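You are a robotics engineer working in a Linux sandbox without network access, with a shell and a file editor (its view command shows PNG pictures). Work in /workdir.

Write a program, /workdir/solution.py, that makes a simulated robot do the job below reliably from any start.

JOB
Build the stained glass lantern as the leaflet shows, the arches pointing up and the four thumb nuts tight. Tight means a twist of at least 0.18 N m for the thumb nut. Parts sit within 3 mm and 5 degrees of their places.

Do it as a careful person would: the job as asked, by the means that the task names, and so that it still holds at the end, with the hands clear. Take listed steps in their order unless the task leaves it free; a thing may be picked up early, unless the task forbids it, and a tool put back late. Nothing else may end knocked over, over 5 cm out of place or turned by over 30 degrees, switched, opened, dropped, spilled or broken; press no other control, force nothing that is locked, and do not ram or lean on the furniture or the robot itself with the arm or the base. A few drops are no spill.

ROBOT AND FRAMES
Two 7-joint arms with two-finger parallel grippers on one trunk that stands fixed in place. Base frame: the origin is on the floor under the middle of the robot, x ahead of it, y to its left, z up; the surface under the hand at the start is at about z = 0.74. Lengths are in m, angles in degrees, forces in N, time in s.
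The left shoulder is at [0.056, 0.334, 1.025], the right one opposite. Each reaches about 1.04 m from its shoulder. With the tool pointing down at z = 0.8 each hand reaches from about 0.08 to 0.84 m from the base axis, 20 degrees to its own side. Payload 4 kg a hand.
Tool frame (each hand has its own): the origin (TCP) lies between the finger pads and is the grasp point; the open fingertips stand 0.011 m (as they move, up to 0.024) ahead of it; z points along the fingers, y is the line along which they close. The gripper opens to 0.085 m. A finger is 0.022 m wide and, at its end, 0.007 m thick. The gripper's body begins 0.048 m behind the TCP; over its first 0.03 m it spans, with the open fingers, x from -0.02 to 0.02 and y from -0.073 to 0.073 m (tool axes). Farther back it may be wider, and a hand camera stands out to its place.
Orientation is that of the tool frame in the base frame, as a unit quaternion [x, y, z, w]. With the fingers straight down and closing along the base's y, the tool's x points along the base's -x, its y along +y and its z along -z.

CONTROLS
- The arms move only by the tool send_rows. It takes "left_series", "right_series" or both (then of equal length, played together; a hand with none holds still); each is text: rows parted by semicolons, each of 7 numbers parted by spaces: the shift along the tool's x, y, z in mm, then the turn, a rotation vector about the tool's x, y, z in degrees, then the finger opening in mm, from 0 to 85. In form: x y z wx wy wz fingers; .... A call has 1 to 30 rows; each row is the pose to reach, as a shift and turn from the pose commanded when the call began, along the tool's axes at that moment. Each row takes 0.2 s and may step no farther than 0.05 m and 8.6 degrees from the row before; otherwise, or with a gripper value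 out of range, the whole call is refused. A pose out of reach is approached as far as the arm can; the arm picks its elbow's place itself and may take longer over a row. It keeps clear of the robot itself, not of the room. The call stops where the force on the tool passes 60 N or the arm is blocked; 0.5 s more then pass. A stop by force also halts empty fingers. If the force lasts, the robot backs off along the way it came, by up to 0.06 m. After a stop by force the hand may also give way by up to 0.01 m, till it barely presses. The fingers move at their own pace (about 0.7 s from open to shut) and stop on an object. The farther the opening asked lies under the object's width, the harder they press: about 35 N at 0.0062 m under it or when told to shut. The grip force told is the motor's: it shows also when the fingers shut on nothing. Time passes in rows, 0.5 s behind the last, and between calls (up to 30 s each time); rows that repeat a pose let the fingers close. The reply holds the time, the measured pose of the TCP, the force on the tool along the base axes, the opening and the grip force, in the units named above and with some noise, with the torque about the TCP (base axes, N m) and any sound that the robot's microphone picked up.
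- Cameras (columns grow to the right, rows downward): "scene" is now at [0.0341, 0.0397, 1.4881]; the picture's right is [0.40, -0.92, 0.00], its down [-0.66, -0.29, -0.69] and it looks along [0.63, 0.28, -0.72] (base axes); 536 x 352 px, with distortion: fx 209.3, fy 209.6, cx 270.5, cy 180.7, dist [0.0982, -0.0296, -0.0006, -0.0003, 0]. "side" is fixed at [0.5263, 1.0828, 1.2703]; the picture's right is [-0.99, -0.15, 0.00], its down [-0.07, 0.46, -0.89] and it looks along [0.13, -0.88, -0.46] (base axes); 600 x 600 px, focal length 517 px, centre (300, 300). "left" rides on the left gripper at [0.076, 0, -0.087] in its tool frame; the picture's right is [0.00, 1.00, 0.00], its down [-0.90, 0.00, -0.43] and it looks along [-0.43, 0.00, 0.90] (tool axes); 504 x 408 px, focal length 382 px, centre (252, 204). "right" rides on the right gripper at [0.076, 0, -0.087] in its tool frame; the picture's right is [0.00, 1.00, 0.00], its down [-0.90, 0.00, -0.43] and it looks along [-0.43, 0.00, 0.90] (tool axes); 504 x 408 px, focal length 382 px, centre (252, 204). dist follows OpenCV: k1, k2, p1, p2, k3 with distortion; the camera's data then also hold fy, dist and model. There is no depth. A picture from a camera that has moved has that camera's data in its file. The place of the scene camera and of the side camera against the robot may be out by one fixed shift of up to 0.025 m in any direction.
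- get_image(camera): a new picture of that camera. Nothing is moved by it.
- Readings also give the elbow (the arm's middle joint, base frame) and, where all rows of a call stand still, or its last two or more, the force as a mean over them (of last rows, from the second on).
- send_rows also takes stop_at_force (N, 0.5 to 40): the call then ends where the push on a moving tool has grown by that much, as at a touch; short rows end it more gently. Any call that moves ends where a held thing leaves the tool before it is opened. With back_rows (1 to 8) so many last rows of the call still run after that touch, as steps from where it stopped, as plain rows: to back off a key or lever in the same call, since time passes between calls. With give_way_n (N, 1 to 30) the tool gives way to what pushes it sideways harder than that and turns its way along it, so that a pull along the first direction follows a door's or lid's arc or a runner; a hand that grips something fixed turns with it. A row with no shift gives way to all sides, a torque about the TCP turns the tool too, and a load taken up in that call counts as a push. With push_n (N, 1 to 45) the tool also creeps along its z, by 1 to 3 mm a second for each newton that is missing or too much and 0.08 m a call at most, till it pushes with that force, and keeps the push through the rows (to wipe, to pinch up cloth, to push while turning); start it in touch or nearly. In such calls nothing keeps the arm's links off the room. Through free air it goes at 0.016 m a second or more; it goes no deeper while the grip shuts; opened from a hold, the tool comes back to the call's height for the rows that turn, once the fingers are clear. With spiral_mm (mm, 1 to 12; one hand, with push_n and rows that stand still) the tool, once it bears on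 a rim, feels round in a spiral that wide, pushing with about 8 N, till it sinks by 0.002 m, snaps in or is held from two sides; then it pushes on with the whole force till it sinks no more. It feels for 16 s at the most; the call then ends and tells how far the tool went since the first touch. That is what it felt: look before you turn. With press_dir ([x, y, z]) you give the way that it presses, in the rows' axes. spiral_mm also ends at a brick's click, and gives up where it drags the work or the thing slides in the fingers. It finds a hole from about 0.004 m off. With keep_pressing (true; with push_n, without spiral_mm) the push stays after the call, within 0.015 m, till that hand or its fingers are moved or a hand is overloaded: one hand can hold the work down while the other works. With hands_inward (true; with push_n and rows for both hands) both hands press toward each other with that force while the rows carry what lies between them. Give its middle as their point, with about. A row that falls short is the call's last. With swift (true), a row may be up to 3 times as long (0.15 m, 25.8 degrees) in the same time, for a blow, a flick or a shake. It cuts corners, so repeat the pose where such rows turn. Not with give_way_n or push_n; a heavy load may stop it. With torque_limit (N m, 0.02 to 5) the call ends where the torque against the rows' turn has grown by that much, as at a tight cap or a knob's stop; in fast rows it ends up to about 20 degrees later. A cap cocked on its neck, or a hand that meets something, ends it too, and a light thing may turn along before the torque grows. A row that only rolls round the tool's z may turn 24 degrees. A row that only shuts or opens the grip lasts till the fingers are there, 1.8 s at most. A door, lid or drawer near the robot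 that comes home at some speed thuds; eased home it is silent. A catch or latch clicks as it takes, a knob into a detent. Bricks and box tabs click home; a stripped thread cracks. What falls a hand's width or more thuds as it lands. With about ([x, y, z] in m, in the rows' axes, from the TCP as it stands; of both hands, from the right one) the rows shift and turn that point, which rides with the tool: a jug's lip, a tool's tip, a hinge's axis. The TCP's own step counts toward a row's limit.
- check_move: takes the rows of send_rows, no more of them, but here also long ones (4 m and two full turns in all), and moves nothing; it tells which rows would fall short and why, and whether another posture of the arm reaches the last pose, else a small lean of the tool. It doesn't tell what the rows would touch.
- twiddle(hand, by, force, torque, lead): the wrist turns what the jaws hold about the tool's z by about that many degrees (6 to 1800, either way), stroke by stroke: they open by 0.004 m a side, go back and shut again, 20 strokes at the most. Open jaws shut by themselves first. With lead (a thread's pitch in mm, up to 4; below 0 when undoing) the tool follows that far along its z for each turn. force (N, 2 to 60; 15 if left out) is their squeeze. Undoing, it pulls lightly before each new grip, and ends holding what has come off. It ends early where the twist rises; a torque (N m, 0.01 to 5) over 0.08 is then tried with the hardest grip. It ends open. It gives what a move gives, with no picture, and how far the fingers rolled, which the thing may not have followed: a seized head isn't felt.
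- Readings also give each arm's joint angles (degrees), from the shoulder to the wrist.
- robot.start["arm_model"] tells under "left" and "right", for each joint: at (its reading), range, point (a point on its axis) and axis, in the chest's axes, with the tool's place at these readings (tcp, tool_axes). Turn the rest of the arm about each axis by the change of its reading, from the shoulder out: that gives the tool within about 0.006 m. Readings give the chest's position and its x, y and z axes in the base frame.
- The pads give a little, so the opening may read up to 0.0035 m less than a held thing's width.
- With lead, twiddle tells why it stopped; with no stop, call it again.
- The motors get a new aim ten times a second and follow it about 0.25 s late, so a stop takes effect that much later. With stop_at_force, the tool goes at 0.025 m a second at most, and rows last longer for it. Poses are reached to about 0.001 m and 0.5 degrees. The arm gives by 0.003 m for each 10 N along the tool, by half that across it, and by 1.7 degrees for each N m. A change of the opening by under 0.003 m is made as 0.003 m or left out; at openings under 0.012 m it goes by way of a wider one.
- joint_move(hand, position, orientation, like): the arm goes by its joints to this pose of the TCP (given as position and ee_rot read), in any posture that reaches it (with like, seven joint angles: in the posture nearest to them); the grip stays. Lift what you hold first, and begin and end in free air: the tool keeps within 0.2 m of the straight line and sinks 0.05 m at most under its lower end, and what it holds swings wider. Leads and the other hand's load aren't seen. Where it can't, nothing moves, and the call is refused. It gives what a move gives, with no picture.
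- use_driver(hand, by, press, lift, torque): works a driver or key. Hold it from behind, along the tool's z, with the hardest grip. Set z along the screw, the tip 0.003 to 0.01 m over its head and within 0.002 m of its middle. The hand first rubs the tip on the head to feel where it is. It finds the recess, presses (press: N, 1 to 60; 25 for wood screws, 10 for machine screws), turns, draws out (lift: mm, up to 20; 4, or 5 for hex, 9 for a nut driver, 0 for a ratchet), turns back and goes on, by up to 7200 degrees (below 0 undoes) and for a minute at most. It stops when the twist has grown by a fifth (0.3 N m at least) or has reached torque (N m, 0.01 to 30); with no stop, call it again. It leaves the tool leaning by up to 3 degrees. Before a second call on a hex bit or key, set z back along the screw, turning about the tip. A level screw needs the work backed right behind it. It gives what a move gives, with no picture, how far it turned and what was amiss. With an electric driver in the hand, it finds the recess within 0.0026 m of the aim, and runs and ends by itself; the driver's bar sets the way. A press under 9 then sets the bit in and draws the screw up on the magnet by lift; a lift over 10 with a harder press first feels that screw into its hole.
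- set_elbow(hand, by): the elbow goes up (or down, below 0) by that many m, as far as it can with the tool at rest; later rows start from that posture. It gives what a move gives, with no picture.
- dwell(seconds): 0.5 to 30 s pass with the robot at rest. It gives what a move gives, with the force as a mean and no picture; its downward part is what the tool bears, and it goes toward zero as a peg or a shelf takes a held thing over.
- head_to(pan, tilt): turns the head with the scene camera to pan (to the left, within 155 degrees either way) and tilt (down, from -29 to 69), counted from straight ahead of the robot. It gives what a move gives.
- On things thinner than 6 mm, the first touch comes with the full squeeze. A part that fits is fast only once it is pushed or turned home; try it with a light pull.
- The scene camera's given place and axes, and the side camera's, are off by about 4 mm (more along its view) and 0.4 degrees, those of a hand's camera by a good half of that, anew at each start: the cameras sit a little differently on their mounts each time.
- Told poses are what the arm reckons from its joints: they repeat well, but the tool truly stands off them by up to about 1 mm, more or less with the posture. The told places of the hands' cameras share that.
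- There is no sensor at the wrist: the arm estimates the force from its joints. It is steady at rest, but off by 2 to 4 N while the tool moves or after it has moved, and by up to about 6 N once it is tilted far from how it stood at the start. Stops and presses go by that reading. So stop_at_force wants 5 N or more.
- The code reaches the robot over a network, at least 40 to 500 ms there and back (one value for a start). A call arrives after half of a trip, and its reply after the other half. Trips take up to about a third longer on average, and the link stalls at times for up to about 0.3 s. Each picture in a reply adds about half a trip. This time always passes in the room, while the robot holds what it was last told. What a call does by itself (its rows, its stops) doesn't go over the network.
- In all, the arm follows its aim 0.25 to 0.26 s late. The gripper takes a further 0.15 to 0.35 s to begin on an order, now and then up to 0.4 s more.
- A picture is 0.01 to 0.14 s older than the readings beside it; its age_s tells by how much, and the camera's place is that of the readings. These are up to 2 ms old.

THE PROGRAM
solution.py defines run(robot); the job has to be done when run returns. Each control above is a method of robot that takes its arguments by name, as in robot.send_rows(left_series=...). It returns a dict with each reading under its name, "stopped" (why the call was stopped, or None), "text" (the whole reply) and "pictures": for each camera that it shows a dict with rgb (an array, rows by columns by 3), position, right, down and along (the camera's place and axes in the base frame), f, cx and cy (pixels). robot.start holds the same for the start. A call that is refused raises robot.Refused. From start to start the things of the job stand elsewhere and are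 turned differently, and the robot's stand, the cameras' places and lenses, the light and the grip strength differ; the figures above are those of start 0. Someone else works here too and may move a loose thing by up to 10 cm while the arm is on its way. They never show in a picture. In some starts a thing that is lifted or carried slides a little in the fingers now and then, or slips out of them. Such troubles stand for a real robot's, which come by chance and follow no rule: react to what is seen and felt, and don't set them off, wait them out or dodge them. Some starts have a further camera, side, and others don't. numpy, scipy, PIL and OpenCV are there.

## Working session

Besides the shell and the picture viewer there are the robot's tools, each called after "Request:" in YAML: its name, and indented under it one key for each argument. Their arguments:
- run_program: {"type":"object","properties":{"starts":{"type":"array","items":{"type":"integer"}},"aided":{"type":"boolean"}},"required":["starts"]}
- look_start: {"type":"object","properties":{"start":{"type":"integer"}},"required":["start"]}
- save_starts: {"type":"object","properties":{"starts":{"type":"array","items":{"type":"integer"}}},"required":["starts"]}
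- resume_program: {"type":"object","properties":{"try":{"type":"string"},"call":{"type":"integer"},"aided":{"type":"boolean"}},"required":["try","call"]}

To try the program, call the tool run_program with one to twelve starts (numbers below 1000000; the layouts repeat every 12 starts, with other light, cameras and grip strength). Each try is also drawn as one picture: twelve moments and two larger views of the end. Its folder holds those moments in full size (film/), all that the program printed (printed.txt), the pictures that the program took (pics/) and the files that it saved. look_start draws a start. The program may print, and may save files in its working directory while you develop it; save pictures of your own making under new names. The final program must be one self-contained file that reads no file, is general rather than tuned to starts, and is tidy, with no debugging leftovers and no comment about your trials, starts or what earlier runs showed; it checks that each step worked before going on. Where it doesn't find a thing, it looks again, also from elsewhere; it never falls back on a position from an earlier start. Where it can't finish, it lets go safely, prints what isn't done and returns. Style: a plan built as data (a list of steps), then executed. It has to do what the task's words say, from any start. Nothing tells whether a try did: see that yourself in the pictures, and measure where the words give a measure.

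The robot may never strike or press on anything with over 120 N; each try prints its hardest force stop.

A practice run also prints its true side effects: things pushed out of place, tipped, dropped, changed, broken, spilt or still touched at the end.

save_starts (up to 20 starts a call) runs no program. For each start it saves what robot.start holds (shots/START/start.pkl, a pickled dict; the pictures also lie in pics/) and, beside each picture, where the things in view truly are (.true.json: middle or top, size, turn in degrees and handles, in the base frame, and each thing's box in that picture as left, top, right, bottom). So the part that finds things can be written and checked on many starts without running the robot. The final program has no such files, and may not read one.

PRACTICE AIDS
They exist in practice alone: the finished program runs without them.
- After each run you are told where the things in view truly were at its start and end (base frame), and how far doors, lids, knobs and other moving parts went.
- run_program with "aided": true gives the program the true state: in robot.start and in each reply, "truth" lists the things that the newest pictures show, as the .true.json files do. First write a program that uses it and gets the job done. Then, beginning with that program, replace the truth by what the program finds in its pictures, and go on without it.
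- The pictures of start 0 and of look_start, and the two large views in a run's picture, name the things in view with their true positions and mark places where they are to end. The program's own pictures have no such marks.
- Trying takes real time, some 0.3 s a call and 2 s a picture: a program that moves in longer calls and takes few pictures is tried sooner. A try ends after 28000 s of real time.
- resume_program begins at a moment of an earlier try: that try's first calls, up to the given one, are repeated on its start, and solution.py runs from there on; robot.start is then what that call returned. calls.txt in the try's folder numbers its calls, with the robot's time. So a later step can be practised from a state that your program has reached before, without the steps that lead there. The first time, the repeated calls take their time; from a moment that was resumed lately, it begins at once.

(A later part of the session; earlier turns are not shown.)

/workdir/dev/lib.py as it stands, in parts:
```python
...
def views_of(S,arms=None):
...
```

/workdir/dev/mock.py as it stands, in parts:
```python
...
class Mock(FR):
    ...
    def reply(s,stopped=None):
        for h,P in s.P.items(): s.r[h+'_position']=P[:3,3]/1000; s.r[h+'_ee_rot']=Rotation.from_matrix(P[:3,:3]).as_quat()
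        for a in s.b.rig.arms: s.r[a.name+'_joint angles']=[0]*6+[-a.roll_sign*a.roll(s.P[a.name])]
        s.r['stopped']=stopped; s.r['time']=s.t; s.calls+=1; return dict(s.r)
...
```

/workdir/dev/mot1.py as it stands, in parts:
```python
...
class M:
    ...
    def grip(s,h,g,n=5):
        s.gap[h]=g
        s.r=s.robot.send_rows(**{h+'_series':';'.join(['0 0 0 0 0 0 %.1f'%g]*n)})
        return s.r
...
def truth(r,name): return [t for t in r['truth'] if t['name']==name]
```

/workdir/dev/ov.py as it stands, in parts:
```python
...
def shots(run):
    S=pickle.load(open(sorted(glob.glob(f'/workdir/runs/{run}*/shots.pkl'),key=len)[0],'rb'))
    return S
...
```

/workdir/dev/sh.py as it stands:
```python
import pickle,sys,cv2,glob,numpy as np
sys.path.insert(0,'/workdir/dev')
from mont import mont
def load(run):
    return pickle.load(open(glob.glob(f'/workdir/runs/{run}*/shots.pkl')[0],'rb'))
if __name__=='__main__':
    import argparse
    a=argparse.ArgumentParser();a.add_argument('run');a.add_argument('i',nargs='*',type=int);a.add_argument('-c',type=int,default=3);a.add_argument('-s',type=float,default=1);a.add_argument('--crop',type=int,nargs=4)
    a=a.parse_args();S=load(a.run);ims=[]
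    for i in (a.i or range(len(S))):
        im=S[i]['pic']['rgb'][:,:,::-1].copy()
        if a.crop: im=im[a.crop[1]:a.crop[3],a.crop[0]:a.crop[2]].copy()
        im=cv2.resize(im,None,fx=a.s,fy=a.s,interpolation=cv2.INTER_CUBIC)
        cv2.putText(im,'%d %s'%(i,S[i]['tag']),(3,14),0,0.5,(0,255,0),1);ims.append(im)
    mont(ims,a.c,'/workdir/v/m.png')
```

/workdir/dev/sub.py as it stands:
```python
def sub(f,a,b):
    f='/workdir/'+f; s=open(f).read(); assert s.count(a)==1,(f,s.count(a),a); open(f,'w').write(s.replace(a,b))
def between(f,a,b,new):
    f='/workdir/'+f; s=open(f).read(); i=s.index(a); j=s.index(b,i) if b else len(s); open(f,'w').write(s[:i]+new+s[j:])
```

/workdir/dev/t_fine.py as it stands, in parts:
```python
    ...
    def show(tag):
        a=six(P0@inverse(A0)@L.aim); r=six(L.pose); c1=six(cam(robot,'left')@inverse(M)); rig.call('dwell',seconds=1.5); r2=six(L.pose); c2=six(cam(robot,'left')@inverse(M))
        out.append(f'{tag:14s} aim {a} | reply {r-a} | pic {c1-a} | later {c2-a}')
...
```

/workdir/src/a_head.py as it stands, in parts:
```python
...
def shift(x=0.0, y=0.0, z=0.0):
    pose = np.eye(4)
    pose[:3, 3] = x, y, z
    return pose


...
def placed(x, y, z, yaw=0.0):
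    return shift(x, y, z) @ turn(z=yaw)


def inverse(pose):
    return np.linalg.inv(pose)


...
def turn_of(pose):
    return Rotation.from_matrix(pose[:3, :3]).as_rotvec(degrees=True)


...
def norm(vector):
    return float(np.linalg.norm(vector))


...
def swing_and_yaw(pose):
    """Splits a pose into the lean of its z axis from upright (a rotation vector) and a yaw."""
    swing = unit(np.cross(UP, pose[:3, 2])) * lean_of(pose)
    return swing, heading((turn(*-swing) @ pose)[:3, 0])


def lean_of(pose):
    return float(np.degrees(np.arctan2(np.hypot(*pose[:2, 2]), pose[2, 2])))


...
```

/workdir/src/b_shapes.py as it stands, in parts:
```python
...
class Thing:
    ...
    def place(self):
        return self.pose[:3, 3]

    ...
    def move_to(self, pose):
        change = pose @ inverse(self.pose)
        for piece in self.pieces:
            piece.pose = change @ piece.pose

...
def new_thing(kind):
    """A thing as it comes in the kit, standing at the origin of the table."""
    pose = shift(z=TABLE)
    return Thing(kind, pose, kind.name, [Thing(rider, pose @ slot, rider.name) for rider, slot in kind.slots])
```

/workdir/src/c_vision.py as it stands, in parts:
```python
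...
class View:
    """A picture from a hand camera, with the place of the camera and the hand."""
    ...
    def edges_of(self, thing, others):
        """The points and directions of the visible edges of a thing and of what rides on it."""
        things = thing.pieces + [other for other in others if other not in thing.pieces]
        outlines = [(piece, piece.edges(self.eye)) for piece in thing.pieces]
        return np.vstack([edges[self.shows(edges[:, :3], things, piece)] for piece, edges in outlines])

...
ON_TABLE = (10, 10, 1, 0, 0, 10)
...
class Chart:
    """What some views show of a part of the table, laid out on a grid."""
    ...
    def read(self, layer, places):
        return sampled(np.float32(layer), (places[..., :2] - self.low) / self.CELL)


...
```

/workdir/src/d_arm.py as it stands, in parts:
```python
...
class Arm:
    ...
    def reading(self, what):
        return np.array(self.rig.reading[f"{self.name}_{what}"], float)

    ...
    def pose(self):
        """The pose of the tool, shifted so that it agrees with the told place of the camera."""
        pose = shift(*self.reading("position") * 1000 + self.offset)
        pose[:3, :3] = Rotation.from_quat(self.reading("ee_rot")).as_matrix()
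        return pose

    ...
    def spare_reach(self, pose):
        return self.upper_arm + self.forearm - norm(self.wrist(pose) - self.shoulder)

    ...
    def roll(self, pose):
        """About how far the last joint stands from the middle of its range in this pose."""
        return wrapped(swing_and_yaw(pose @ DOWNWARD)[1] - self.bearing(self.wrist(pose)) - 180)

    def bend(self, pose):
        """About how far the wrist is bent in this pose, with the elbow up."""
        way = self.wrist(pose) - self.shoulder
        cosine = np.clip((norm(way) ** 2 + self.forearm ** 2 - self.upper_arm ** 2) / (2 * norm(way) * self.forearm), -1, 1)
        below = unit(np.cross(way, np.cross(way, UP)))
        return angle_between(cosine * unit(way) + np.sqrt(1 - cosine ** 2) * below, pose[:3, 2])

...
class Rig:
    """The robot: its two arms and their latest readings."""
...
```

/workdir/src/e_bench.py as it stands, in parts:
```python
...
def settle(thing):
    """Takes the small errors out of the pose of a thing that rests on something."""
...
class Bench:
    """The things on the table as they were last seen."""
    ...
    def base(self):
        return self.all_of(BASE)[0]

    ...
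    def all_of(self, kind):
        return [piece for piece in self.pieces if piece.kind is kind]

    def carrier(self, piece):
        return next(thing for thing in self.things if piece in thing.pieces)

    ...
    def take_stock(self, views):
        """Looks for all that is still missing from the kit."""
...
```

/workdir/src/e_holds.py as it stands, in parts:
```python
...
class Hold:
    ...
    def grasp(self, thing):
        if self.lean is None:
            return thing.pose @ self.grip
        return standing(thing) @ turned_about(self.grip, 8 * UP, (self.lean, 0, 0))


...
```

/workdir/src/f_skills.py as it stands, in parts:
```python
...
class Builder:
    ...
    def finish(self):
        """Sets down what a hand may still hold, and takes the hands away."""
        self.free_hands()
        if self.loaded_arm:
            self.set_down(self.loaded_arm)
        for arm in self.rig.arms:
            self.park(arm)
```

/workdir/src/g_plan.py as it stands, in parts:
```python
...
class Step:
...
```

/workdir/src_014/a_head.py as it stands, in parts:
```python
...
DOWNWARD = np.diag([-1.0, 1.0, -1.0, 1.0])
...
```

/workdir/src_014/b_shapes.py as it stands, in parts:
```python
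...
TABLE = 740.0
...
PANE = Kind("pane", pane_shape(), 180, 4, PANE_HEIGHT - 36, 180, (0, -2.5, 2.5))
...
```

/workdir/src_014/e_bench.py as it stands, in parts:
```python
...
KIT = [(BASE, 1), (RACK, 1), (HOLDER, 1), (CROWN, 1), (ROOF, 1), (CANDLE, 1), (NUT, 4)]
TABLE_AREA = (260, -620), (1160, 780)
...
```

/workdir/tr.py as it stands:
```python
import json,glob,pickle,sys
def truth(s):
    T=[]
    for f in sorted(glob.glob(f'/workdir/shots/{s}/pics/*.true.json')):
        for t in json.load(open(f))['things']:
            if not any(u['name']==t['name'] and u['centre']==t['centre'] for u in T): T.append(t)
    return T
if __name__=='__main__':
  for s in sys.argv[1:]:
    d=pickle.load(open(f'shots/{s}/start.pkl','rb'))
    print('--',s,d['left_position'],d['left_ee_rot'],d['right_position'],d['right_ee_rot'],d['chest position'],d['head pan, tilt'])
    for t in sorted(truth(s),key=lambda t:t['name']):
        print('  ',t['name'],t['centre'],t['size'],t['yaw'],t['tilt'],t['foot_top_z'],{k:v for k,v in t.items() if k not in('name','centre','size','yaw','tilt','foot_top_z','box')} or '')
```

```bash
cd /workdir && for f in hook plan mock drops dr lib ov sub p_search2; do echo "#### $f"; cat dev/$f.py; done
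```

```text
#### hook


# ======== dev hooks
QUICK=True
import pickle as _pk, time as _tm, traceback as _tb, os as _os, builtins as _bi
np.set_printoptions(precision=2, suppress=True, linewidth=200)
_LOG=[]; _SH=[]; _ST={'n':0,'call':0,'b':None}
def log(*a):
    _LOG.append(' '.join(str(x) for x in a))
def _six(p): return np.r_[p[:3,3],turn_of(p)]
def _xy(p):
    s,y=swing_and_yaw(p); return np.r_[p[:3,3],s[:2],y]
def _overlay(v,things,others,name):
    sc=2; im=cv2.resize((255*(v.rgb[:,:,::-1]/255)**0.8).astype(np.uint8),None,fx=sc,fy=sc,interpolation=cv2.INTER_CUBIC)
    for t in things:
        for u in (v.pixels(v.edges_of(t,others)[:,:3])+.5)*sc-.5: cv2.circle(im,(int(round(u[0])),int(round(u[1]))),1,(0,255,0),-1)
    cv2.imwrite(name,im,[1,88])
_vi=View.__init__
def _view_init(s,pic,arm):
    _vi(s,pic,arm); s.n=len(_SH)
    b=_ST['b']
    _SH.append(dict(pic={**pic,'rgb':cv2.imencode('.jpg',pic['rgb'],[1,97,cv2.IMWRITE_JPEG_SAMPLING_FACTOR,cv2.IMWRITE_JPEG_SAMPLING_FACTOR_444])[1]},h=arm.name,tag='',r={k:v for k,v in arm.rig.reading.items() if k not in('pictures','text','truth')},
        mount=arm.mount_error.copy(),mount0=arm.mount,grip=arm.grip,cal=arm.calibrated,things=[(p.kind.name,p.name,s.tool@inverse(arm.grip) if p is arm.load else p.pose.copy(),p is arm.load) for p in b.bench.pieces],fits=[]))
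View.__init__=_view_init
_fit=fit
def fit(thing,views,others,spread=ON_TABLE,frame=None,*a,**k):
    p0=thing.pose.copy(); s=_fit(thing,views,others,spread,frame,*a,**k)
    if not _ST.get('quiet'):
        F=shift(*p0[:3,3]) if frame is None else frame
        log('   fit v%d'%views[0].n,thing.name,'%.2f'%s,'n',len(views[0].edges_of(thing,others)),'d',_six(inverse(F)@thing.pose@inverse(p0)@F),'at',_xy(thing.pose))
        _SH[views[0].n]['fits'].append((thing.name,[(p.kind.name,p.pose.copy()) for p in thing.pieces]))
    return s
def _wrap(cls,name,show=None,quiet=False):
    f=getattr(cls,name)
    def g(s,*a,**k):
        if quiet: _ST['quiet']=True
        if show is None: log('*',name,*[x.name if hasattr(x,'name') else x.part if hasattr(x,'part') else '' for x in a],'| call',_ST['call'],'t',s.rig.reading['time'] if hasattr(s,'rig') else '')
        try: r=f(s,*a,**k)
        except Trouble as e:
            if not getattr(e,'seen',0): e.seen=1; log('!! TROUBLE in',name,':',e,'| call',_ST['call'])
            raise
        finally:
            if quiet: _ST['quiet']=False
        if show: log('  ',name,show(s,r,*a,**k))
        return r
    setattr(cls,name,g)
for _n in ('mount','carry_to','study_base','survey','draw','sight_rods','recover','find_again'):
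    if hasattr(Builder,_n): _wrap(Builder,_n)
_wrap(Bench,'seek',lambda s,r,t,*a,**k:(t.name,r,_xy(t.pose)),quiet=True)
_wrap(Bench,'name_panes',lambda s,r,*a:([(p.name,p.place[:2].round()) for p in s.all_of(PANE)],np.sort(r,1)[:,-2:].T if r is not None else ''))
_wrap(Bench,'face_front',lambda s,r,b,*a:(r,s.brass,_xy(b.pose)))
_wrap(Arm,'lower',lambda s,r,d,*a,**k:('%.1f went %.2f'%(d,r),'F',s.force,(s.rig.reading['stopped'] or '')[:90]))
_wrap(Builder,'take',lambda s,r,t,h:(h.arm.name,'tilt %.0f roll %.0f spare %.0f gap %.1f'%(lean_of(h.arm.pose@DOWNWARD),h.arm.roll(h.arm.pose),h.arm.spare_reach(h.arm.pose),h.arm.gap),h.arm.force,h.arm.reading('joint angles')))
_wrap(Builder,'align',lambda s,r,a,t,h,*x,**k:(_six(inverse(s.base.pose@shift(z=h)@t)@a.load.pose),'spare %.0f'%a.spare_reach(a.pose),a.force))
_wrap(Builder,'inspect',lambda s,r,a,t,seat,*x:(t.name,_six(r[1])))
_bf=best_fit
def best_fit(thing,views,*a,**k):
    p0=thing.pose; _q=_ST.get('quiet'); _ST['quiet']=True; r=_bf(thing,views,*a,**k); _ST['quiet']=_q
    F=k.get('frame'); F=shift(*p0[:3,3]) if F is None else F
    if not _q: log('   best v%d'%views[0].n,thing.name,'%.2f'%r,'d',_six(inverse(F)@thing.pose@inverse(p0)@F))
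    return r
_cal=calibrate
def calibrate(*a):
    c=_cal(*a); log('   calib',c[6:12] if c is not None else _six(a[0].mount_error),'per view',np.abs(c[12:]).reshape(-1,3).max(0) if c is not None else ''); return c
_call=Rig.call
_KEYS={'time','stopped','text','pictures','truth','fingers rolled','strokes'}
def _rcall(s,control,**k):
    if control=='twiddle' and QUICK: k['by']=140
    r=_call(s,control,**k); R=s.reading
    if control=='twiddle': log('   >> twiddle',r,R.get('fingers rolled'),R[k['hand']+'_position'],'t',R['time'])
    elif r and k.get('stop_at_force') not in (7,): log('   >>',control,r[:110],'| t',R['time'],'call',_ST['call'],[(a.pose[:3,3].round(),a.gap) for a in s.arms])
    elif k.get('stop_at_force')==35: log('   drag',[(a.force,a.gap) for a in s.arms])
    new=[x for x in R if x not in _KEYS and not x.startswith(('left','right','chest','head','stopped in'))]
    if new: log('   ~~',{x:R[x] for x in new},'call',_ST['call'])
    if control=='twiddle' and QUICK: return 'quick'
    return r
Rig.call=_rcall
def _state(b):
    P=b.bench.pieces; ix=lambda t:P.index(t) if t in P else None
    arms=[dict({k:v for k,v in vars(a).items() if k not in('rig','load','hold')},load=ix(a.load),hold=a.hold and {k:v for k,v in vars(a.hold).items() if k!='arm'}) for a in b.rig.arms]
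    return _pk.dumps(dict(pieces=[(p.kind.name,p.name,p.pose,[ix(r) for r in p.riders]) for p in P],things=[ix(t) for t in b.bench.things],arms=arms,lost=[ix(t) for t in b.lost],
        bare=np.packbits(b.bench.bare) if hasattr(b.bench,'bare') else None,reading={k:v for k,v in b.rig.reading.items() if k not in('pictures','truth')},step=_ST.get('step'),front=b.front_known))
_STATES={}
_att=attempt
def attempt(b,*a):
    _ST['step']=_ST.get('step',-1)+1; _STATES[_ST['call']]=_state(b); return _att(b,*a)
_rec=Builder.recover
def _recover(b):
    _STATES[_ST['call']]=_state(b); return _rec(b)
Builder.recover=_recover
_bi_init=Builder.__init__
def _binit(s,*a): _ST['b']=s; _bi_init(s,*a)
Builder.__init__=_binit
class _Proxy:
    def __init__(s,r): s._r=r
    def __getattr__(s,n):
        f=getattr(s._r,n)
        if n in('start','Refused'): return f
        def g(**k):
            _ST['call']+=1; return f(**k)
        return g
_run=run
def run(robot):
    t0=_tm.process_time()
    try: _run(_Proxy(robot))
    except BaseException:
        log(_tb.format_exc()[-1200:]); print(_tb.format_exc()[-300:])
    log('cpu',round(_tm.process_time()-t0),'calls',_ST['call'],'pics',len(_SH))
    open('log.txt','w').write('\n'.join(_LOG)+'\n'); _pk.dump(_SH,open('shots.pkl','wb')); _pk.dump(_STATES,open('states.pkl','wb'))
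#### plan
# offline: planner on the 12 layouts
exec(open('/workdir/dev/lib.py').read())
class FR:
    class Refused(Exception): pass
    def __init__(s,n): s.start=pickle.load(open(f'/workdir/shots/{n}/start.pkl','rb'))
def world(n):
    b=Builder(FR(n)); S=pickle.load(open(f'/workdir/runs/009_start{n}/shots.pkl','rb'))
    try:
        th,bare=pickle.load(open(f'/tmp/w{n}.pkl','rb')); K={k.name:k for k,_ in KIT}
        for k,p in th: t=new_thing(K[k]); t.move_to(p); b.bench.things.append(t)
        b.bench.chart=Chart([],*TABLE_AREA); b.bench.bare=bare
    except FileNotFoundError:
        b.bench.take_stock(views_of(S)); b.bench.map_table()
        pickle.dump(([(t.kind.name,t.pose) for t in b.bench.things],b.bench.bare),open(f'/tmp/w{n}.pkl','wb'))
    T=truth(n)
    for p in b.bench.all_of(PANE): p.name=min([t for t in T if 'pane' in t['name']],key=lambda t:norm(np.array(t['centre'][:2])*1000-p.place[:2]))['name']
    tb=[t for t in T if 'base' in t['name']][0]; b.base.pose=placed(*b.base.place,tb['yaw'])
    for a in b.rig.arms: a.calibrated=True
    return b
if __name__=='__main__':
  for n in range(12):
    b=world(n); L=b.rig.arms[0]; out=[]
    def carry(thing,places,cost,allowed,spins=None):
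        for index in np.argsort(np.where(allowed, cost, np.inf))[:np.count_nonzero(allowed)][:120:15]:
            seat = placed(*places[index], TABLE, swing_and_yaw(thing.pose)[1])
            hold = choose_hold(b.bench, b.rig.arms, thing, seat, 25, TILTS, spins or range(0, 360, 15))
            if hold: out.append('[carry %s %s %s t%.0f]'%(thing.name,(seat[:2,3]-thing.place[:2]).round(),hold.arm.name[0],lean_of(hold.grip@DOWNWARD))); thing.move_to(seat); return
        out.append('[CANNOT carry %s]'%thing.name)
    b.carry_to=carry
    b.bring_base_within_reach()
    for step in PLAN:
        t=b.part_for(step); h=b.hold_for(t,step)
        if not h and t.kind not in(PANE,POST): b.bring_nearer(t); h=b.hold_for(t,step)
        out.append(t.name[:4]+':'+('%s%.0f'%(h.arm.name[0],lean_of(h.grip@DOWNWARD)) if h else 'NONE(%.0f)'%L.distance(t.place)))
        b.bench.put(t,b.base); t.move_to(b.base.pose@step.seat)
    print(n,'base',b.base.place[:2].round(),'rack',xyyaw(b.bench.all_of(RACK)[0].pose)[[0,1,3]].round(),' '.join(out),flush=True)
#### mock
# offline: whole control flow on a kinematic stand-in (no vision)
exec(open('/workdir/dev/plan.py').read().split("if __name__")[0])
class Mock(FR):
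    def __init__(s,n):
        FR.__init__(s,n); s.r=dict(s.start); s.P={}; s.t=0; s.calls=0; s.minz=1e9; s.hook=None
        for h in('left','right'):
            s.P[h]=shift(*np.array(s.r[h+'_position'])*1000); s.P[h][:3,:3]=Rotation.from_quat(s.r[h+'_ee_rot']).as_matrix()
        s.roll={h:None for h in s.P}
    def reply(s,stopped=None):
        for h,P in s.P.items(): s.r[h+'_position']=P[:3,3]/1000; s.r[h+'_ee_rot']=Rotation.from_matrix(P[:3,:3]).as_quat()
        for a in s.b.rig.arms: s.r[a.name+'_joint angles']=[0]*6+[-a.roll_sign*a.roll(s.P[a.name])]
        s.r['stopped']=stopped; s.r['time']=s.t; s.calls+=1; return dict(s.r)
    def send_rows(s,stop_at_force=None,**k):
        dur=0
        for a in s.b.rig.arms:
            h=a.name
            if h+'_series' not in k: continue
            rows=np.array([[float(x) for x in r.split()] for r in k[h+'_series'].split(';')]); assert len(rows)<=30
            last=np.eye(4); d=0
            for r in rows:
                T=shift(*r[:3])@turn(*r[3:6]); st=norm(T[:3,3]-last[:3,3])
                assert st<=50 and norm(turn_of(inverse(last)@T))<=8.6,('step',st,turn_of(inverse(last)@T)); last=T
                d+=max(.2,st/25 if stop_at_force else 0)
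                if a.spare_reach(s.P[h]@T)<0: print('   OUT OF REACH',h,(s.P[h]@T)[:3,3])
            s.P[h]=s.P[h]@last; dur=max(dur,d)
            s.r[h+'_finger_gap']=(rows[-1,6] if rows[-1,6]>0 else s.width)/1000
        s.t+=dur+.8
        return s.reply(s.hook and s.hook(s))
    def twiddle(s,**k): s.t+=12; return s.reply('torque')
    def get_image(s,camera):
        a=[a for a in s.b.rig.arms if a.name==camera][0]; C=shift(*a.offset)@s.P[camera]@a.mount; s.t+=.4
        return {'pictures':{camera:dict(rgb=np.full((408,504,3),128,np.uint8),position=C[:3,3]/1000,right=C[:3,0],down=C[:3,1],along=C[:3,2],f=382,cx=252,cy=204)}}
def fit(*a,**k): return 1.0
def calibrate(arm,*a): arm.calibrated=True
Bench.face_front=Bench.name_panes=lambda *a:True
_take=Builder.take
def take(s,t,h): s.rig.robot.width=h.width; print(t.name[:6]+':%s%.0f'%(h.arm.name[0],lean_of(h.grasp(t)@DOWNWARD)),end=' '); return _take(s,t,h)
Builder.take=take
B0=Builder
def mock(n,prepare=None):
    global Builder
    Builder=B0; w=world(n); m=Mock(n); b=B0(m); b.bench=w.bench; m.b=b
    if prepare: prepare(b,m)
    B0.take_stock=lambda s:s.survey()
    class Make:
        def __call__(s,r): return b
        def __getattr__(s,n): return getattr(B0,n)
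    Builder=Make(); t0=time.time(); print(n,end=' '); run(m); Builder=B0; print('| t %.0f calls %d cpu %.0f'%(m.t,m.calls,time.time()-t0),flush=True)
if __name__=='__main__':
    for n in sys.argv[1:]: mock(int(n))
#### drops

# ======== dev: forced drops, pictures only
def _run(robot):
    b=Builder(robot); rng=np.random.default_rng(int(abs(robot.start['left_position'][0])*1e4)+7)
    for s in (Builder.take_stock,Builder.bring_base_within_reach,Builder.study_base,Builder.study_rack): attempt(b,s)
    DR=[]
    order=[1,5,10,2,6,11,0,3,7,12,14,9]
    for k in order:
        step=PLAN[k]; arm=None
        try:
            arm=b.fetch(step); thing=arm.load; seat=step.seat@arm.hold.spin
            above=max(step.drop+22,ROD_TOP+15-seat[2,3])
            goal=arm.within_reach(b.base.pose@shift(z=above)@seat@arm.grip,5)
            b.park(b.rig.other(arm))
            got=[]; go=arm.go; arm.go=lambda *g,**k:got.extend(g)
            b.arch(arm,goal); del arm.go
            poses=[arm.within_reach(p,2) for p in arm.route(got,step=40)]
            cut=int(rng.integers(1,max(2,min(len(poses)-2,14))))
            rows=b.rig.rows(arm,poses[:cut+4]).split(';')
            rows=[r if i<cut-1 else r.rsplit(' ',1)[0]+' 85' for i,r in enumerate(rows)]
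            b.rig.call('send_rows',**{arm.name+'_series':';'.join(rows)})
            arm.aim=arm.pose; arm.opening=85.0; arm.load=None
            thing.move_to(arm.pose@inverse(arm.grip)); place=thing.place[:2].copy()
            b.bench.things.remove(thing)
            V=[b.view_of(arm,place,roll,330) for roll in (-130,-65,0,65,130)]
            DR.append(dict(kind=thing.kind.name,name=thing.name,pose=thing.pose,views=[v.n for v in V],cut=cut,n=len(poses),truth=_ST.get('truth')))
            log('DROP',thing.name,cut,len(poses),thing.place,[v.n for v in V])
        except Trouble as e:
            log('skip',step.part,e)
            try:
                for a in b.rig.arms:
                    a.aim=a.pose
                    if a.load:
                        if a.load in b.bench.things: b.bench.things.remove(a.load)
                        b.let_go(a)
                b.lost=[]; b.recover()
            except Trouble as e: log('skip2',e)
    _pk.dump(DR,open('drops.pkl','wb'))
_g=_Proxy.__getattr__
def _ga(s,n):
    f=_g(s,n)
    if n!='get_image': return f
    def g(**k):
        r=f(**k); _ST['truth']=r.get('truth'); return r
    return g
_Proxy.__getattr__=_ga
#### dr
exec(open('/workdir/dev/ov.py').read().split("if __na"+"me__")[0])
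def drops(n,batch='015'):
    d=f'/workdir/runs/{batch}_start{n}'; S=pickle.load(open(d+'/shots.pkl','rb')); D=pickle.load(open(d+'/drops.pkl','rb')); return S,D
#### lib
import sys,glob,pickle,time; sys.path.insert(0,'/workdir/dev'); sys.path.insert(0,'/workdir')
exec(''.join(open(f).read() for f in sorted(glob.glob('/workdir/src/*.py'))))
from sh import load, mont
from tr import truth
np.set_printoptions(precision=2,suppress=True,linewidth=170)
class FakeArm:
    def __init__(s,name): s.name=name; s.mount_error=np.eye(4); s.calibrated=False; s.load=None
def views_of(S,arms=None):
    arms=arms or {h:FakeArm(h) for h in('left','right')}; out=[]
    for s in S:
        h=s['h'];r=s['r'];a=arms[h]
        a.pose=shift(*np.array(r[h+'_position'])*1000);a.pose[:3,:3]=Rotation.from_quat(r[h+'_ee_rot']).as_matrix();a.gap=r[h+'_finger_gap']*1000
        a.mount=s.get('mount0') if 'mount0' in s else shift(76,0,-87)@turn(-19.97,-19.97,88.37)
        if a.load: a.grip=inverse(a.load.pose)@camera_pose(s['pic'])@inverse(a.mount)
        out.append(View(s['pic'],a))
    return out
def overlay(v,things,others=None,scale=2,crop=True,gamma=0.8):
    im=cv2.resize((255*(v.rgb[:,:,::-1]/255)**gamma).astype(np.uint8),None,fx=scale,fy=scale,interpolation=cv2.INTER_CUBIC)
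    U=[]
    for t in things:
        uv=(v.pixels(v.edges_of(t,others or things)[:,:3])+.5)*scale-.5; U.append(uv)
        for u in uv: im[min(int(round(u[1])),im.shape[0]-1),min(int(round(u[0])),im.shape[1]-1)]=(0,255,0); cv2.circle(im,(int(round(u[0])),int(round(u[1]))),1 if scale>1.5 else 0,(0,255,0),-1)
    U=np.vstack(U)
    if crop and len(U):
        lo=np.maximum(U.min(0)-25,0).astype(int); hi=(U.max(0)+25).astype(int); im=im[lo[1]:hi[1],lo[0]:hi[0]]
    return im
def xyyaw(p): return np.r_[p[:3,3],swing_and_yaw(p)[1],swing_and_yaw(p)[0][:2]]
def bias(views,t,others=()):
    A=[];B=[];W=[]
    for i,v in enumerate(views):
        e=v.edges_of(t,others);o,c,g=v.measure(e,1.5);ok=(c>0.07)&(abs(o)<1)
        A.append((o*v.polarity)[ok]);B.append(o[ok])
    A=np.hstack(A);B=np.hstack(B);return round(float(np.median(A)),3),round(float(np.median(abs(B))),3),len(A)
#### ov
# python3 dev/ov.py RUN v1 v2 ... : overlays of the fits made in these views
exec(open('/workdir/dev/lib.py').read())
KINDS={k.name:k for k in list(globals().values()) if isinstance(k,Kind)}
def shots(run):
    S=pickle.load(open(sorted(glob.glob(f'/workdir/runs/{run}*/shots.pkl'),key=len)[0],'rb'))
    return S
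def getview(s):
    if s['pic']['rgb'].ndim<3: s['pic']['rgb']=cv2.imdecode(s['pic']['rgb'],1)
    a=FakeArm(s['h']); a.mount_error=s['mount']; a.calibrated=s['cal']
    T=[Thing(KINDS[k],p,n) for k,n,p,l in s['things']]
    a.load=next((t for t,x in zip(T,s['things']) if x[3]),None)
    return views_of([s],{s['h']:a})[0],T
def fitted(s):
    v,T=getview(s); out=[]
    for name,pcs in s['fits']:
        for k,p in pcs:
            t=min([t for t in T if t.kind.name==k],key=lambda t:norm(t.place-p[:3,3]),default=None)
            if t is None: t=Thing(KINDS[k],p); T.append(t)
            t.pose=p
            if t not in out: out.append(t)
    if v.load: v.load_solids=v.load.solids(1)
    return v,T,out
if __name__=='__main__':
    import argparse
    a=argparse.ArgumentParser();a.add_argument('run');a.add_argument('i',nargs='*',type=int);a.add_argument('-c',type=int,default=3);a.add_argument('-s',type=float,default=1.2);a.add_argument('-n',action='store_true');a.add_argument('--crop',type=int,nargs=4)
    a=a.parse_args();S=shots(a.run);ims=[]
    for i in a.i:
        v,T,out=fitted(S[i])
        im=overlay(v,out,T,a.s,False) if out and not a.n else cv2.resize((255*(v.rgb[:,:,::-1]/255)**.8).astype(np.uint8),None,fx=a.s,fy=a.s,interpolation=cv2.INTER_CUBIC)
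        if a.crop: c=(np.array(a.crop)*a.s).astype(int); im=im[c[1]:c[3],c[0]:c[2]].copy()
        cv2.putText(im,str(i),(3,14),0,0.5,(0,255,255),1); ims.append(im)
    mont(ims,min(a.c,len(ims)),'/workdir/v/m.png')
#### sub
def sub(f,a,b):
    f='/workdir/'+f; s=open(f).read(); assert s.count(a)==1,(f,s.count(a),a); open(f,'w').write(s.replace(a,b))
def between(f,a,b,new):
    f='/workdir/'+f; s=open(f).read(); i=s.index(a); j=s.index(b,i) if b else len(s); open(f,'w').write(s[:i]+new+s[j:])
#### p_search2
exec(open('/workdir/dev/p_search.py').read().split("if __na"+"me__")[0])
def frames(directions,rng):
    second=unit(np.cross(directions,rng.normal(size=directions.shape)))
    return np.stack([directions,second,np.cross(directions,second)],2)
def model_edges(kind):
    return np.vstack([kind.shape.outline(np.array([900.,0,30])),MARKS.get(kind,np.empty((0,6)))])
def likely_poses(kind,cloud,count=12,N=150000):
    rng=np.random.default_rng(0)
    model=rng.permutation(model_edges(kind)); middle=model[:,:3].mean(0); model[:,:3]-=middle
    size=np.linalg.norm(model[:,:3],axis=1).max()
    tree=cKDTree(cloud[:,:3])
    def rate(R,t,n,reach):
        P=np.einsum('nij,kj->nki',R,model[:n,:3])+t[:,None]; W=np.einsum('nij,kj->nki',R,model[:n,3:])
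        d,i=tree.query(P,distance_upper_bound=reach)
        return (np.maximum(1-(np.minimum(d,reach)/reach)**2,0)*(cloud[i%len(cloud),3:]*W).sum(2)**4).mean(1)*(P[...,2].min(1)>TABLE-reach)
    a,b=cloud[rng.integers(len(cloud),size=N)],model[rng.integers(len(model),size=N)]
    R=frames(a[:,3:]*rng.choice((-1,1),(N,1)),rng)@frames(b[:,3:],rng).transpose(0,2,1)
    t=a[:,:3]-np.einsum('nij,nj->ni',R,b[:,:3])
    reach=min(size/8+2,7)
    for n,keep in ((14,8000),(70,400)):
        best=np.argsort(-rate(R,t,n,reach))[:keep]; R,t=R[best],t[best]
    for step in (4,2,1):
        r=min(reach,2+step); s=rate(R,t,100,r)
        for _ in range(10):
            R2=Rotation.from_rotvec(rng.normal(size=t.shape)*step/size*.7).as_matrix()@R; t2=t+rng.normal(size=t.shape)*step*.5
            s2=rate(R2,t2,100,r); g=s2>s; R[g],t[g],s[g]=R2[g],t2[g],s2[g]
    out=[]
    for i in np.argsort(-s):
        if all(norm(t[i]-t[j])>reach or R[i,:,2]@R[j,:,2]<.9 or (kind.period and np.abs(R[i,:,0]@R[j,:,:2 if kind.period==90 else 1]).max()<.96) for j in out): out.append(i)
    res=[]
    for i in out[:count]:
        p=shift(*t[i]-R[i]@middle); p[:3,:3]=R[i]; res.append((s[i],p))
    def rate1(p): return rate(p[None,:3,:3],moved(p,middle)[None],300,3)[0]
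    return res,rate1
def centre(t): p=moved(inverse(t.pose),t.points()); return moved(t.pose,(p.min(0)+p.max(0))/2)
def search(thing,V,T,place):
    C=edge_cloud(V,T); C=C[(np.linalg.norm(C[:,:2]-place,axis=1)<230)&(C[:,0]<XMAX)]
    res,rate=likely_poses(thing.kind,C); out=[]
    for s,p in res:
        thing.pose=p; sup=fit(thing,V,T,(4,4,4,8,8,8),shift(*centre(thing)),(4,2.5,1.5,1.5))
        P=thing.points(); clash=P[:,2].min()<TABLE-3 or inside(P,[pl for o in T for pl in o.solids()],-3)
        out.append((sup*rate(thing.pose)*(not clash),sup,s,rate(thing.pose),thing.pose))
    out.sort(key=lambda o:-o[0]); thing.pose=out[0][-1]
    return out
XMAX=900
if __name__=='__main__':
  for n in map(int,sys.argv[1:]):
    S,D=drops(n); found=[]; ims=[]
    for k,d in enumerate(D):
        VT=[getview(S[i]) for i in d['views']]; V=[v for v,_ in VT]; T=VT[-1][1]+found
        t=Thing(KINDS[d['kind']],d['pose'],d['name']); t0=time.time(); out=search(t,V,T,d['pose'][:2,3]); c=centre(t)
        tr=[x for x in d['truth'] if d['name'] in x['name']]; e=min([norm(np.array(x['centre'])*1000-c) for x in tr],default=-1)
        alt=next((o for o in out if norm(centre(Thing(t.kind,o[-1]))-c)>12),(0,0,0,0))
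        print(n,k,'%-11s err %5.1f lean %3.0f low %4.1f dist %3.0f| merit %.2f sup %.2f cloud %.2f | 2nd %.2f %.2f lean %3.0f| far %.2f %.2f | %.0fs'%(d['name'],e,lean_of(t.pose),t.points()[:,2].min()-TABLE,norm(c[:2]-d['pose'][:2,3]),out[0][0],out[0][1],out[0][3],out[1][0],out[1][1],lean_of(out[1][-1]),alt[0],alt[1],time.time()-t0),flush=True)
        if out[0][1]>.4: found.append(t)
        d['found']=t.pose
    pickle.dump([d['found'] for d in D],open(f'/tmp/found{n}.pkl','wb'))
```

```bash
cd /workdir && cat > dev/hook.py <<'EOF'


# ======== dev hooks
QUICK=False
import pickle as _pk, time as _tm, traceback as _tb
np.set_printoptions(precision=2, suppress=True, linewidth=200)
_LOG=[]; _SH=[]; _ST={'n':0,'call':0,'b':None,'quiet':0}
def log(*a):
    _LOG.append(' '.join(str(x) for x in a))
def _six(p): return np.r_[p[:3,3],turn_of(p)]
def _xy(p):
    s,y=swing_and_yaw(p); return np.r_[p[:3,3],s[:2],y]
def _F(a): return a.reading('force')
_vi=View.__init__
def _view_init(s,pic,arm):
    _vi(s,pic,arm); s.n=len(_SH)
    b=_ST['b']
    _SH.append(dict(pic={**pic,'rgb':cv2.imencode('.jpg',pic['rgb'],[1,97,cv2.IMWRITE_JPEG_SAMPLING_FACTOR,cv2.IMWRITE_JPEG_SAMPLING_FACTOR_444])[1]},h=arm.name,tag='',r={k:v for k,v in arm.rig.reading.items() if k not in('pictures','text','truth')},
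        mount=arm.mount_error.copy(),mount0=arm.mount,grip=arm.grip,cal=arm.calibrated,call=_ST['call'],truth=_ST.get('truth'),things=[(p.kind.name,p.name,s.tool@inverse(arm.grip) if p is arm.load else p.pose.copy(),p is arm.load) for p in b.bench.pieces if p.kind.name!='hand'],fits=[]))
View.__init__=_view_init
_fit=fit
def fit(thing,views,others,spread=ON_TABLE,frame=None,*a,**k):
    p0=thing.pose.copy(); s=_fit(thing,views,others,spread,frame,*a,**k)
    if not _ST['quiet']:
        F=shift(*p0[:3,3]) if frame is None else frame
        log('   fit v%d'%views[0].n,thing.name,'%.2f'%s,'n',len(views[0].edges_of(thing,others)),'d',_six(inverse(F)@thing.pose@inverse(p0)@F),'at',_xy(thing.pose))
        _SH[views[0].n]['fits'].append((thing.name,[(p.kind.name,p.pose.copy()) for p in thing.pieces]))
    return s
def _wrap(cls,name,show=None,quiet=False,head=False):
    f=getattr(cls,name)
    def g(s,*a,**k):
        _ST['quiet']+=quiet
        if show is None or head: log('*',name,*[x.name if hasattr(x,'name') else x.part if hasattr(x,'part') else '' for x in a],'| call',_ST['call'],'v',len(_SH),'t',_ST['b'].rig.reading['time'])
        try: r=f(s,*a,**k)
        except Trouble as e:
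            if not getattr(e,'seen',0): e.seen=1; log('!! TROUBLE in',name,':',e,'| call',_ST['call'],'v',len(_SH))
            raise
        finally: _ST['quiet']-=quiet
        if show: log('  ',name,show(s,r,*a,**k))
        return r
    setattr(cls,name,g)
for _n in ('mount','study_base','study_rack','survey','draw','sight_rods','free_hands','find_again','set_down','hand_over','pick_up','finish','bring_base_within_reach'):
    if hasattr(Builder,_n): _wrap(Builder,_n)
_wrap(Bench,'seek',lambda s,r,t,*a,**k:(t.name,r,_xy(t.pose)),quiet=True)
def _srch(s,r,t,V,*a):
    if r:
        for v in V: _SH[v.n]['fits'].append((t.name,[(t.kind.name,t.pose.copy())]))
    return t.name,r,'v%d-%d'%(V[0].n,V[-1].n),'mid',t.middle,'lean %.0f low %.1f'%(lean_of(t.pose),t.lowest-TABLE),'in',s.carrier(t).name,getattr(s,'_merits','')
_wrap(Bench,'search',_srch,quiet=True)
_wrap(Bench,'name_panes',lambda s,r,*a:[(p.name,p.place[:2].round()) for p in s.all_of(PANE)])
_wrap(Bench,'tell_top_from_bottom',lambda s,r,t,*a:(t.name,round(lean_of(t.pose))))
_wrap(Bench,'face_front',lambda s,r,*a:(r,_xy(s.base.pose)))
_wrap(Arm,'lower',lambda s,r,d,*a,**k:('%.1f went %.2f'%(d,r),'F',_F(s),(s.rig.reading['stopped'] or '')[:90]))
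_wrap(Arm,'feel_for_hole',lambda s,r:('went %.2f'%r,'F',_F(s),s.rig.reading['stopped'],s.rig.reading['text'][-300:]))
_wrap(Builder,'take',lambda s,r,t,h:(h.arm.name,'tilt %.0f roll %.0f bend %.0f spare %.0f gap %.1f'%(lean_of(h.arm.pose@DOWNWARD),h.arm.roll(h.arm.pose),h.arm.bend(h.arm.pose),h.arm.spare_reach(h.arm.pose),h.arm.gap),_F(h.arm),h.arm.reading('joint angles'),'call',_ST['call']))
_wrap(Builder,'align',lambda s,r,a,t,h,*x,**k:(_six(inverse(s.base.pose@shift(z=h)@t)@a.load.pose),'spare %.0f'%a.spare_reach(a.pose),_F(a),'call',_ST['call']))
_wrap(Builder,'see_load',lambda s,r,a,v:('slide',_six(a.hold.grip@inverse(a.grip))))
_bf=best_fit
def best_fit(thing,views,*a,**k):
    p0=thing.pose; _ST['quiet']+=1; r=_bf(thing,views,*a,**k); _ST['quiet']-=1
    F=k.get('frame'); F=shift(*p0[:3,3]) if F is None else F
    if not _ST['quiet']: log('   best v%d'%views[0].n,thing.name,'%.2f'%r,'d',_six(inverse(F)@thing.pose@inverse(p0)@F))
    return r
_cal=calibrate
def calibrate(*a):
    _cal(*a); log('   calib',_six(a[0].mount_error))
_call=Rig.call
_KEYS={'time','stopped','text','pictures','truth','fingers rolled','strokes'}
def _rcall(s,control,**k):
    r=_call(s,control,**k); R=s.reading
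    if control=='twiddle': log('   >> twiddle',r,R.get('fingers rolled'),R[k['hand']+'_position'],'t',R['time'])
    elif r and k.get('stop_at_force') not in (7,): log('   >>',control,r[:160],'| t',R['time'],'call',_ST['call'],[(a.pose[:3,3].round(),a.gap) for a in s.arms])
    elif k.get('stop_at_force')==35: log('   drag',[(_F(a),a.gap) for a in s.arms])
    new=[x for x in R if x not in _KEYS and not x.startswith(('left','right','chest','head','stopped in'))]
    if new: log('   ~~',{x:R[x] for x in new},'call',_ST['call'])
    return r
Rig.call=_rcall
def _state(b):
    P=b.bench.pieces; ix=lambda t:P.index(t) if t in P else None
    arms=[dict({k:v for k,v in vars(a).items() if k not in('rig','load','hold')},load=ix(a.load),hold=a.hold and {k:v for k,v in vars(a.hold).items() if k!='arm'}) for a in b.rig.arms]
    return _pk.dumps(dict(pieces=[(p.kind.name,p.name,p.pose,[ix(r) for r in p.riders]) for p in P],things=[ix(t) for t in b.bench.things],arms=arms,lost=[ix(t) for t in b.lost],
        bare=np.packbits(b.bench.bare) if b.bench.bare is not None else None,reading={k:v for k,v in b.rig.reading.items() if k not in('pictures','truth')},step=_ST.get('step'),front=b.front_known,failed=b.bench.failed_grasps))
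_STATES={}
_att=attempt
def attempt(b,step):
    _ST['step']=PLAN.index(step) if step in PLAN else -1; _STATES[_ST['call']]=_state(b); return _att(b,step)
def _keep(name):
    f=getattr(Builder,name)
    def g(b,*a,**k):
        _STATES.setdefault(_ST['call'],_state(b)); return f(b,*a,**k)
    setattr(Builder,name,g)
for _n in ('free_hands','pick_for','hand_over','set_down','insert'): _keep(_n)
_bi_init=Builder.__init__
def _binit(s,*a): _ST['b']=s; _bi_init(s,*a)
Builder.__init__=_binit
PLAN=[Step(s.text,getattr(Builder,s.action.__name__),s.arguments) for s in PLAN]
class _Proxy:
    def __init__(s,r): s._r=r
    def __getattr__(s,n):
        f=getattr(s._r,n)
        if n in('start','Refused'): return f
        def g(**k):
            _ST['call']+=1; r=f(**k)
            if n=='get_image': _ST['truth']=r.get('truth')
            return r
        return g
_run=run
def run(robot):
    t0=_tm.process_time()
    try: _run(_Proxy(robot))
    except BaseException:
        log(_tb.format_exc()[-1500:]); print(_tb.format_exc()[-300:])
    log('cpu',round(_tm.process_time()-t0),'calls',_ST['call'],'pics',len(_SH))
    open('log.txt','w').write('\n'.join(_LOG)+'\n'); _pk.dump(_SH,open('shots.pkl','wb')); _pk.dump(_STATES,open('states.pkl','wb'))
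EOF
cat > dev/plan.py <<'EOF'
# offline: worlds of the 12 layouts
exec(open('/workdir/dev/lib.py').read())
class FR:
    class Refused(Exception): pass
    def __init__(s,n): s.start=pickle.load(open(f'/workdir/shots/{n}/start.pkl','rb'))
def world(n):
    b=Builder(FR(n),SEATS)
    try:
        th,bare=pickle.load(open(f'/tmp/W{n}.pkl','rb')); K={k.name:k for k,_ in KIT}
        for k,p in th: t=new_thing(K[k]); t.move_to(p); b.bench.things.append(t)
        b.bench.chart=Chart([],*TABLE_AREA); b.bench.bare=bare
    except FileNotFoundError:
        S=pickle.load(open(f'/workdir/runs/009_start{n}/shots.pkl','rb'))
        b.bench.take_stock(views_of(S))
        pickle.dump(([(t.kind.name,t.pose) for t in b.bench.things],b.bench.bare),open(f'/tmp/W{n}.pkl','wb'))
    T=truth(n)
    for p in b.bench.all_of(PANE): p.name=min([t for t in T if 'pane' in t['name']],key=lambda t:norm(np.array(t['centre'][:2])*1000-p.place[:2]))['name']
    tb=[t for t in T if 'base' in t['name']][0]; b.base.pose=placed(*b.base.place,tb['yaw'])
    for a in b.rig.arms: a.calibrated=True
    return b
if __name__=='__main__':
    for n in range(12): b=world(n); print(n,b.base.place,[p.name for p in b.bench.all_of(PANE)],flush=True)
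EOF
python3 - <<'EOF'
exec(open('/workdir/dev/sub.py').read())
between('dev/mock.py','def fit(*a',None,'''def fit(*a,**k): return 1.0
def calibrate(arm,*a): arm.calibrated=True
Bench.face_front=Bench.name_panes=Bench.seek=Bench.tell_top_from_bottom=lambda *a:True
Bench.search=lambda s,t,v:(settle(t),True)[1]
Bench.take_stock0=Bench.take_stock
_take=Builder.take
def take(s,t,h): s.rig.robot.width=h.width; print(t.name[:6]+':%s%.0f'%(h.arm.name[0],lean_of(h.grasp(t)@DOWNWARD)),end=' ',flush=True); return _take(s,t,h)
Builder.take=take
for _n in ('set_down','hand_over','draw'):
    def _w(f=getattr(Builder,_n),n=_n):
        def g(*a,**k): print('['+n+']',end=' '); return f(*a,**k)
        return g
    setattr(Builder,_n,_w())
def mocked(n):
    Bench.take_stock=Bench.take_stock0; seek=Bench.seek
    w=world(n); m=Mock(n); b=Builder(m,SEATS); b.bench=w.bench; m.b=b; Bench.take_stock=lambda *a:None
    return b,m
def mock(n):
    b,m=mocked(n); t0=time.time(); print(n,end=' ')
    undone=list(itertools.dropwhile(lambda s:attempt(b,s),PLAN)); b.finish()
    print('| undone',len(undone),'t %.0f calls %d cpu %.0f'%(m.t,m.calls,time.time()-t0),flush=True)
if __name__=='__main__':
    for n in sys.argv[1:]: mock(int(n))
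''')
sub('dev/mock.py',"return s.reply('torque')","s.r[k['hand']+'_finger_gap']=.033; return s.reply('torque')")
EOF
time python3 dev/plan.py
```

```text
0 [649.54 197.94 740.  ] ['red pane', 'yellow pane', 'blue pane', 'green pane']
1 [556.14 102.51 740.  ] ['green pane', 'blue pane', 'yellow pane', 'red pane']
2 [604.01 216.42 740.  ] ['green pane', 'blue pane', 'yellow pane', 'red pane']
3 [601.74 154.6  740.  ] ['green pane', 'blue pane', 'yellow pane', 'red pane']
4 [512.73  62.51 740.  ] ['red pane', 'yellow pane', 'blue pane', 'green pane']
5 [727.69 155.42 740.  ] ['green pane', 'blue pane', 'yellow pane', 'red pane']
6 [660.79  51.91 740.  ] ['red pane', 'yellow pane', 'blue pane', 'green pane']
7 [678.  169.3 740. ] ['red pane', 'yellow pane', 'blue pane', 'green pane']
8 [651.45  -1.96 740.  ] ['red pane', 'yellow pane', 'blue pane', 'green pane']
9 [596.13  56.7  740.  ] ['green pane', 'blue pane', 'yellow pane', 'red pane']
10 [546.67  73.68 740.  ] ['red pane', 'yellow pane', 'blue pane', 'green pane']
11 [651.4  141.28 740.  ] ['red pane', 'yellow pane', 'blue pane', 'green pane']
real	3m10.113s
user	3m13.213s
sys	0m1.586s
```

```bash
cd /workdir && export OMP_NUM_THREADS=1 OPENBLAS_NUM_THREADS=1 && (timeout 550 python3 dev/mock.py 0 1 2 3 4 5 > /tmp/m1.txt 2>&1 & timeout 550 python3 dev/mock.py 6 7 8 9 10 11 > /tmp/m2.txt 2>&1; wait; cat /tmp/m1.txt /tmp/m2.txt)
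```

```text
0 candle:l20 [set_down] candle:l0 post:l0 post:l0 post:l0 post:l0 [draw] red pa:l0 green :l3 yellow:l0 red pa:l0 blue p:l0 crown :l0 thumb :l0 thumb :l0 thumb :l10 [set_down] thumb :l0 thumb :l10 [set_down] thumb :l0 roof:l0 | undone 0 t 852 calls 298 cpu 5
1 candle:l40 [set_down] candle:l0 post:l0 post:l0 post:l0 post:l10 green :l0 yellow:l0 red pa:l0 blue p:l0 crown :l0 thumb :l0 thumb :r0 thumb :r20 [set_down] thumb :l0 thumb :r0 [set_down] thumb :l0 roof:r0 | undone 0 t 850 calls 290 cpu 5
2 candle:l20 [set_down] candle:l0 post:l0 post:l0 post:l0 post:l0 green :l0 yellow:l0 red pa:l0 blue p:l0 crown :l0 thumb :l0 thumb :l0 thumb :l10 [set_down] thumb :l0 thumb :l40 [set_down] thumb :l0 roof:l10 | undone 0 t 814 calls 284 cpu 5
3 candle:r40 [set_down] candle:l0 post:l0 post:l0 post:l0 post:l0 green :l0 yellow:l0 red pa:l0 blue p:l0 crown :l0 thumb :l20 [set_down] thumb :l0 thumb :r0 thumb :r0 thumb :r0 [set_down] thumb :l0 roof:l20 | undone 0 t 837 calls 288 cpu 5
4 candle:l0 post:l0 post:l10 post:l10 post:l20 green :l0 yellow:l0 red pa:l0 blue p:l0 crown :l10 thumb :l0 thumb :r0 thumb :r0 thumb :r0 roof:r20 | undone 0 t 736 calls 251 cpu 3
5 [draw] base:l0 candle:l0 post:l0 post:l10 post:l10 post:l20 green :l2 yellow:l0 red pa:l0 blue p:l0 crown :l10 thumb :l0 thumb :l0 thumb :l0 thumb :l0 roof:l40 | undone 0 t 768 calls 260 cpu 3
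6 [draw] base:l0 candle:l30 [set_down] candle:l0 post:l0 post:l10 post:l10 post:l20 green :l0 yellow:l0 red pa:l0 blue p:l0 crown :l20 thumb :l0 thumb :r0 thumb :r10 [set_down] thumb :r0 thumb :r50 [set_down] thumb :l0 roof:r30 | undone 0 t 880 calls 303 cpu 6
7 [draw] base:l0 candle:r20 [set_down] candle:l0 post:l0 post:l0 post:l10 post:l10 green :l0 yellow:l0 red pa:l0 blue p:l0 crown :l0 thumb :l0 thumb :l0 thumb :l0 thumb :l30 [set_down] thumb :l0 roof:l20 | undone 0 t 813 calls 283 cpu 4
8 [draw] base:r0 candle:r0 post:r10 post:r0 post:r0 post:r0 green :l10 yellow:l0 red pa:l0 blue p:l0 crown :l0 thumb :l0 thumb :l0 thumb :r20 [set_down] thumb :r0 thumb :r30 [set_down] thumb :r0 roof:r0 | undone 0 t 851 calls 290 cpu 4
9 candle:r0 post:l0 post:r0 post:r10 post:l0 green :l2 yellow:l0 red pa:l0 blue p:l0 crown :l0 thumb :l0 thumb :r0 thumb :r0 thumb :r20 [set_down] thumb :l0 roof:r0 | undone 0 t 793 calls 268 cpu 4
10 candle:r0 post:l0 post:l0 post:l0 post:r0 green :l0 yellow:l0 red pa:l0 blue p:l0 crown :l0 thumb :l0 thumb :r0 thumb :r0 thumb :r30 [set_down] thumb :r0 roof:l30 | undone 0 t 786 calls 267 cpu 4
11 candle:l0 post:l0 post:l0 post:l10 post:l10 green :l0 yellow:l0 red pa:l0 blue p:l0 crown :l0 thumb :l0 thumb :r0 thumb :r0 [set_down] thumb :l0 thumb :r40 [set_down] thumb :l0 roof:l20 | undone 0 t 813 calls 278 cpu 4
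```

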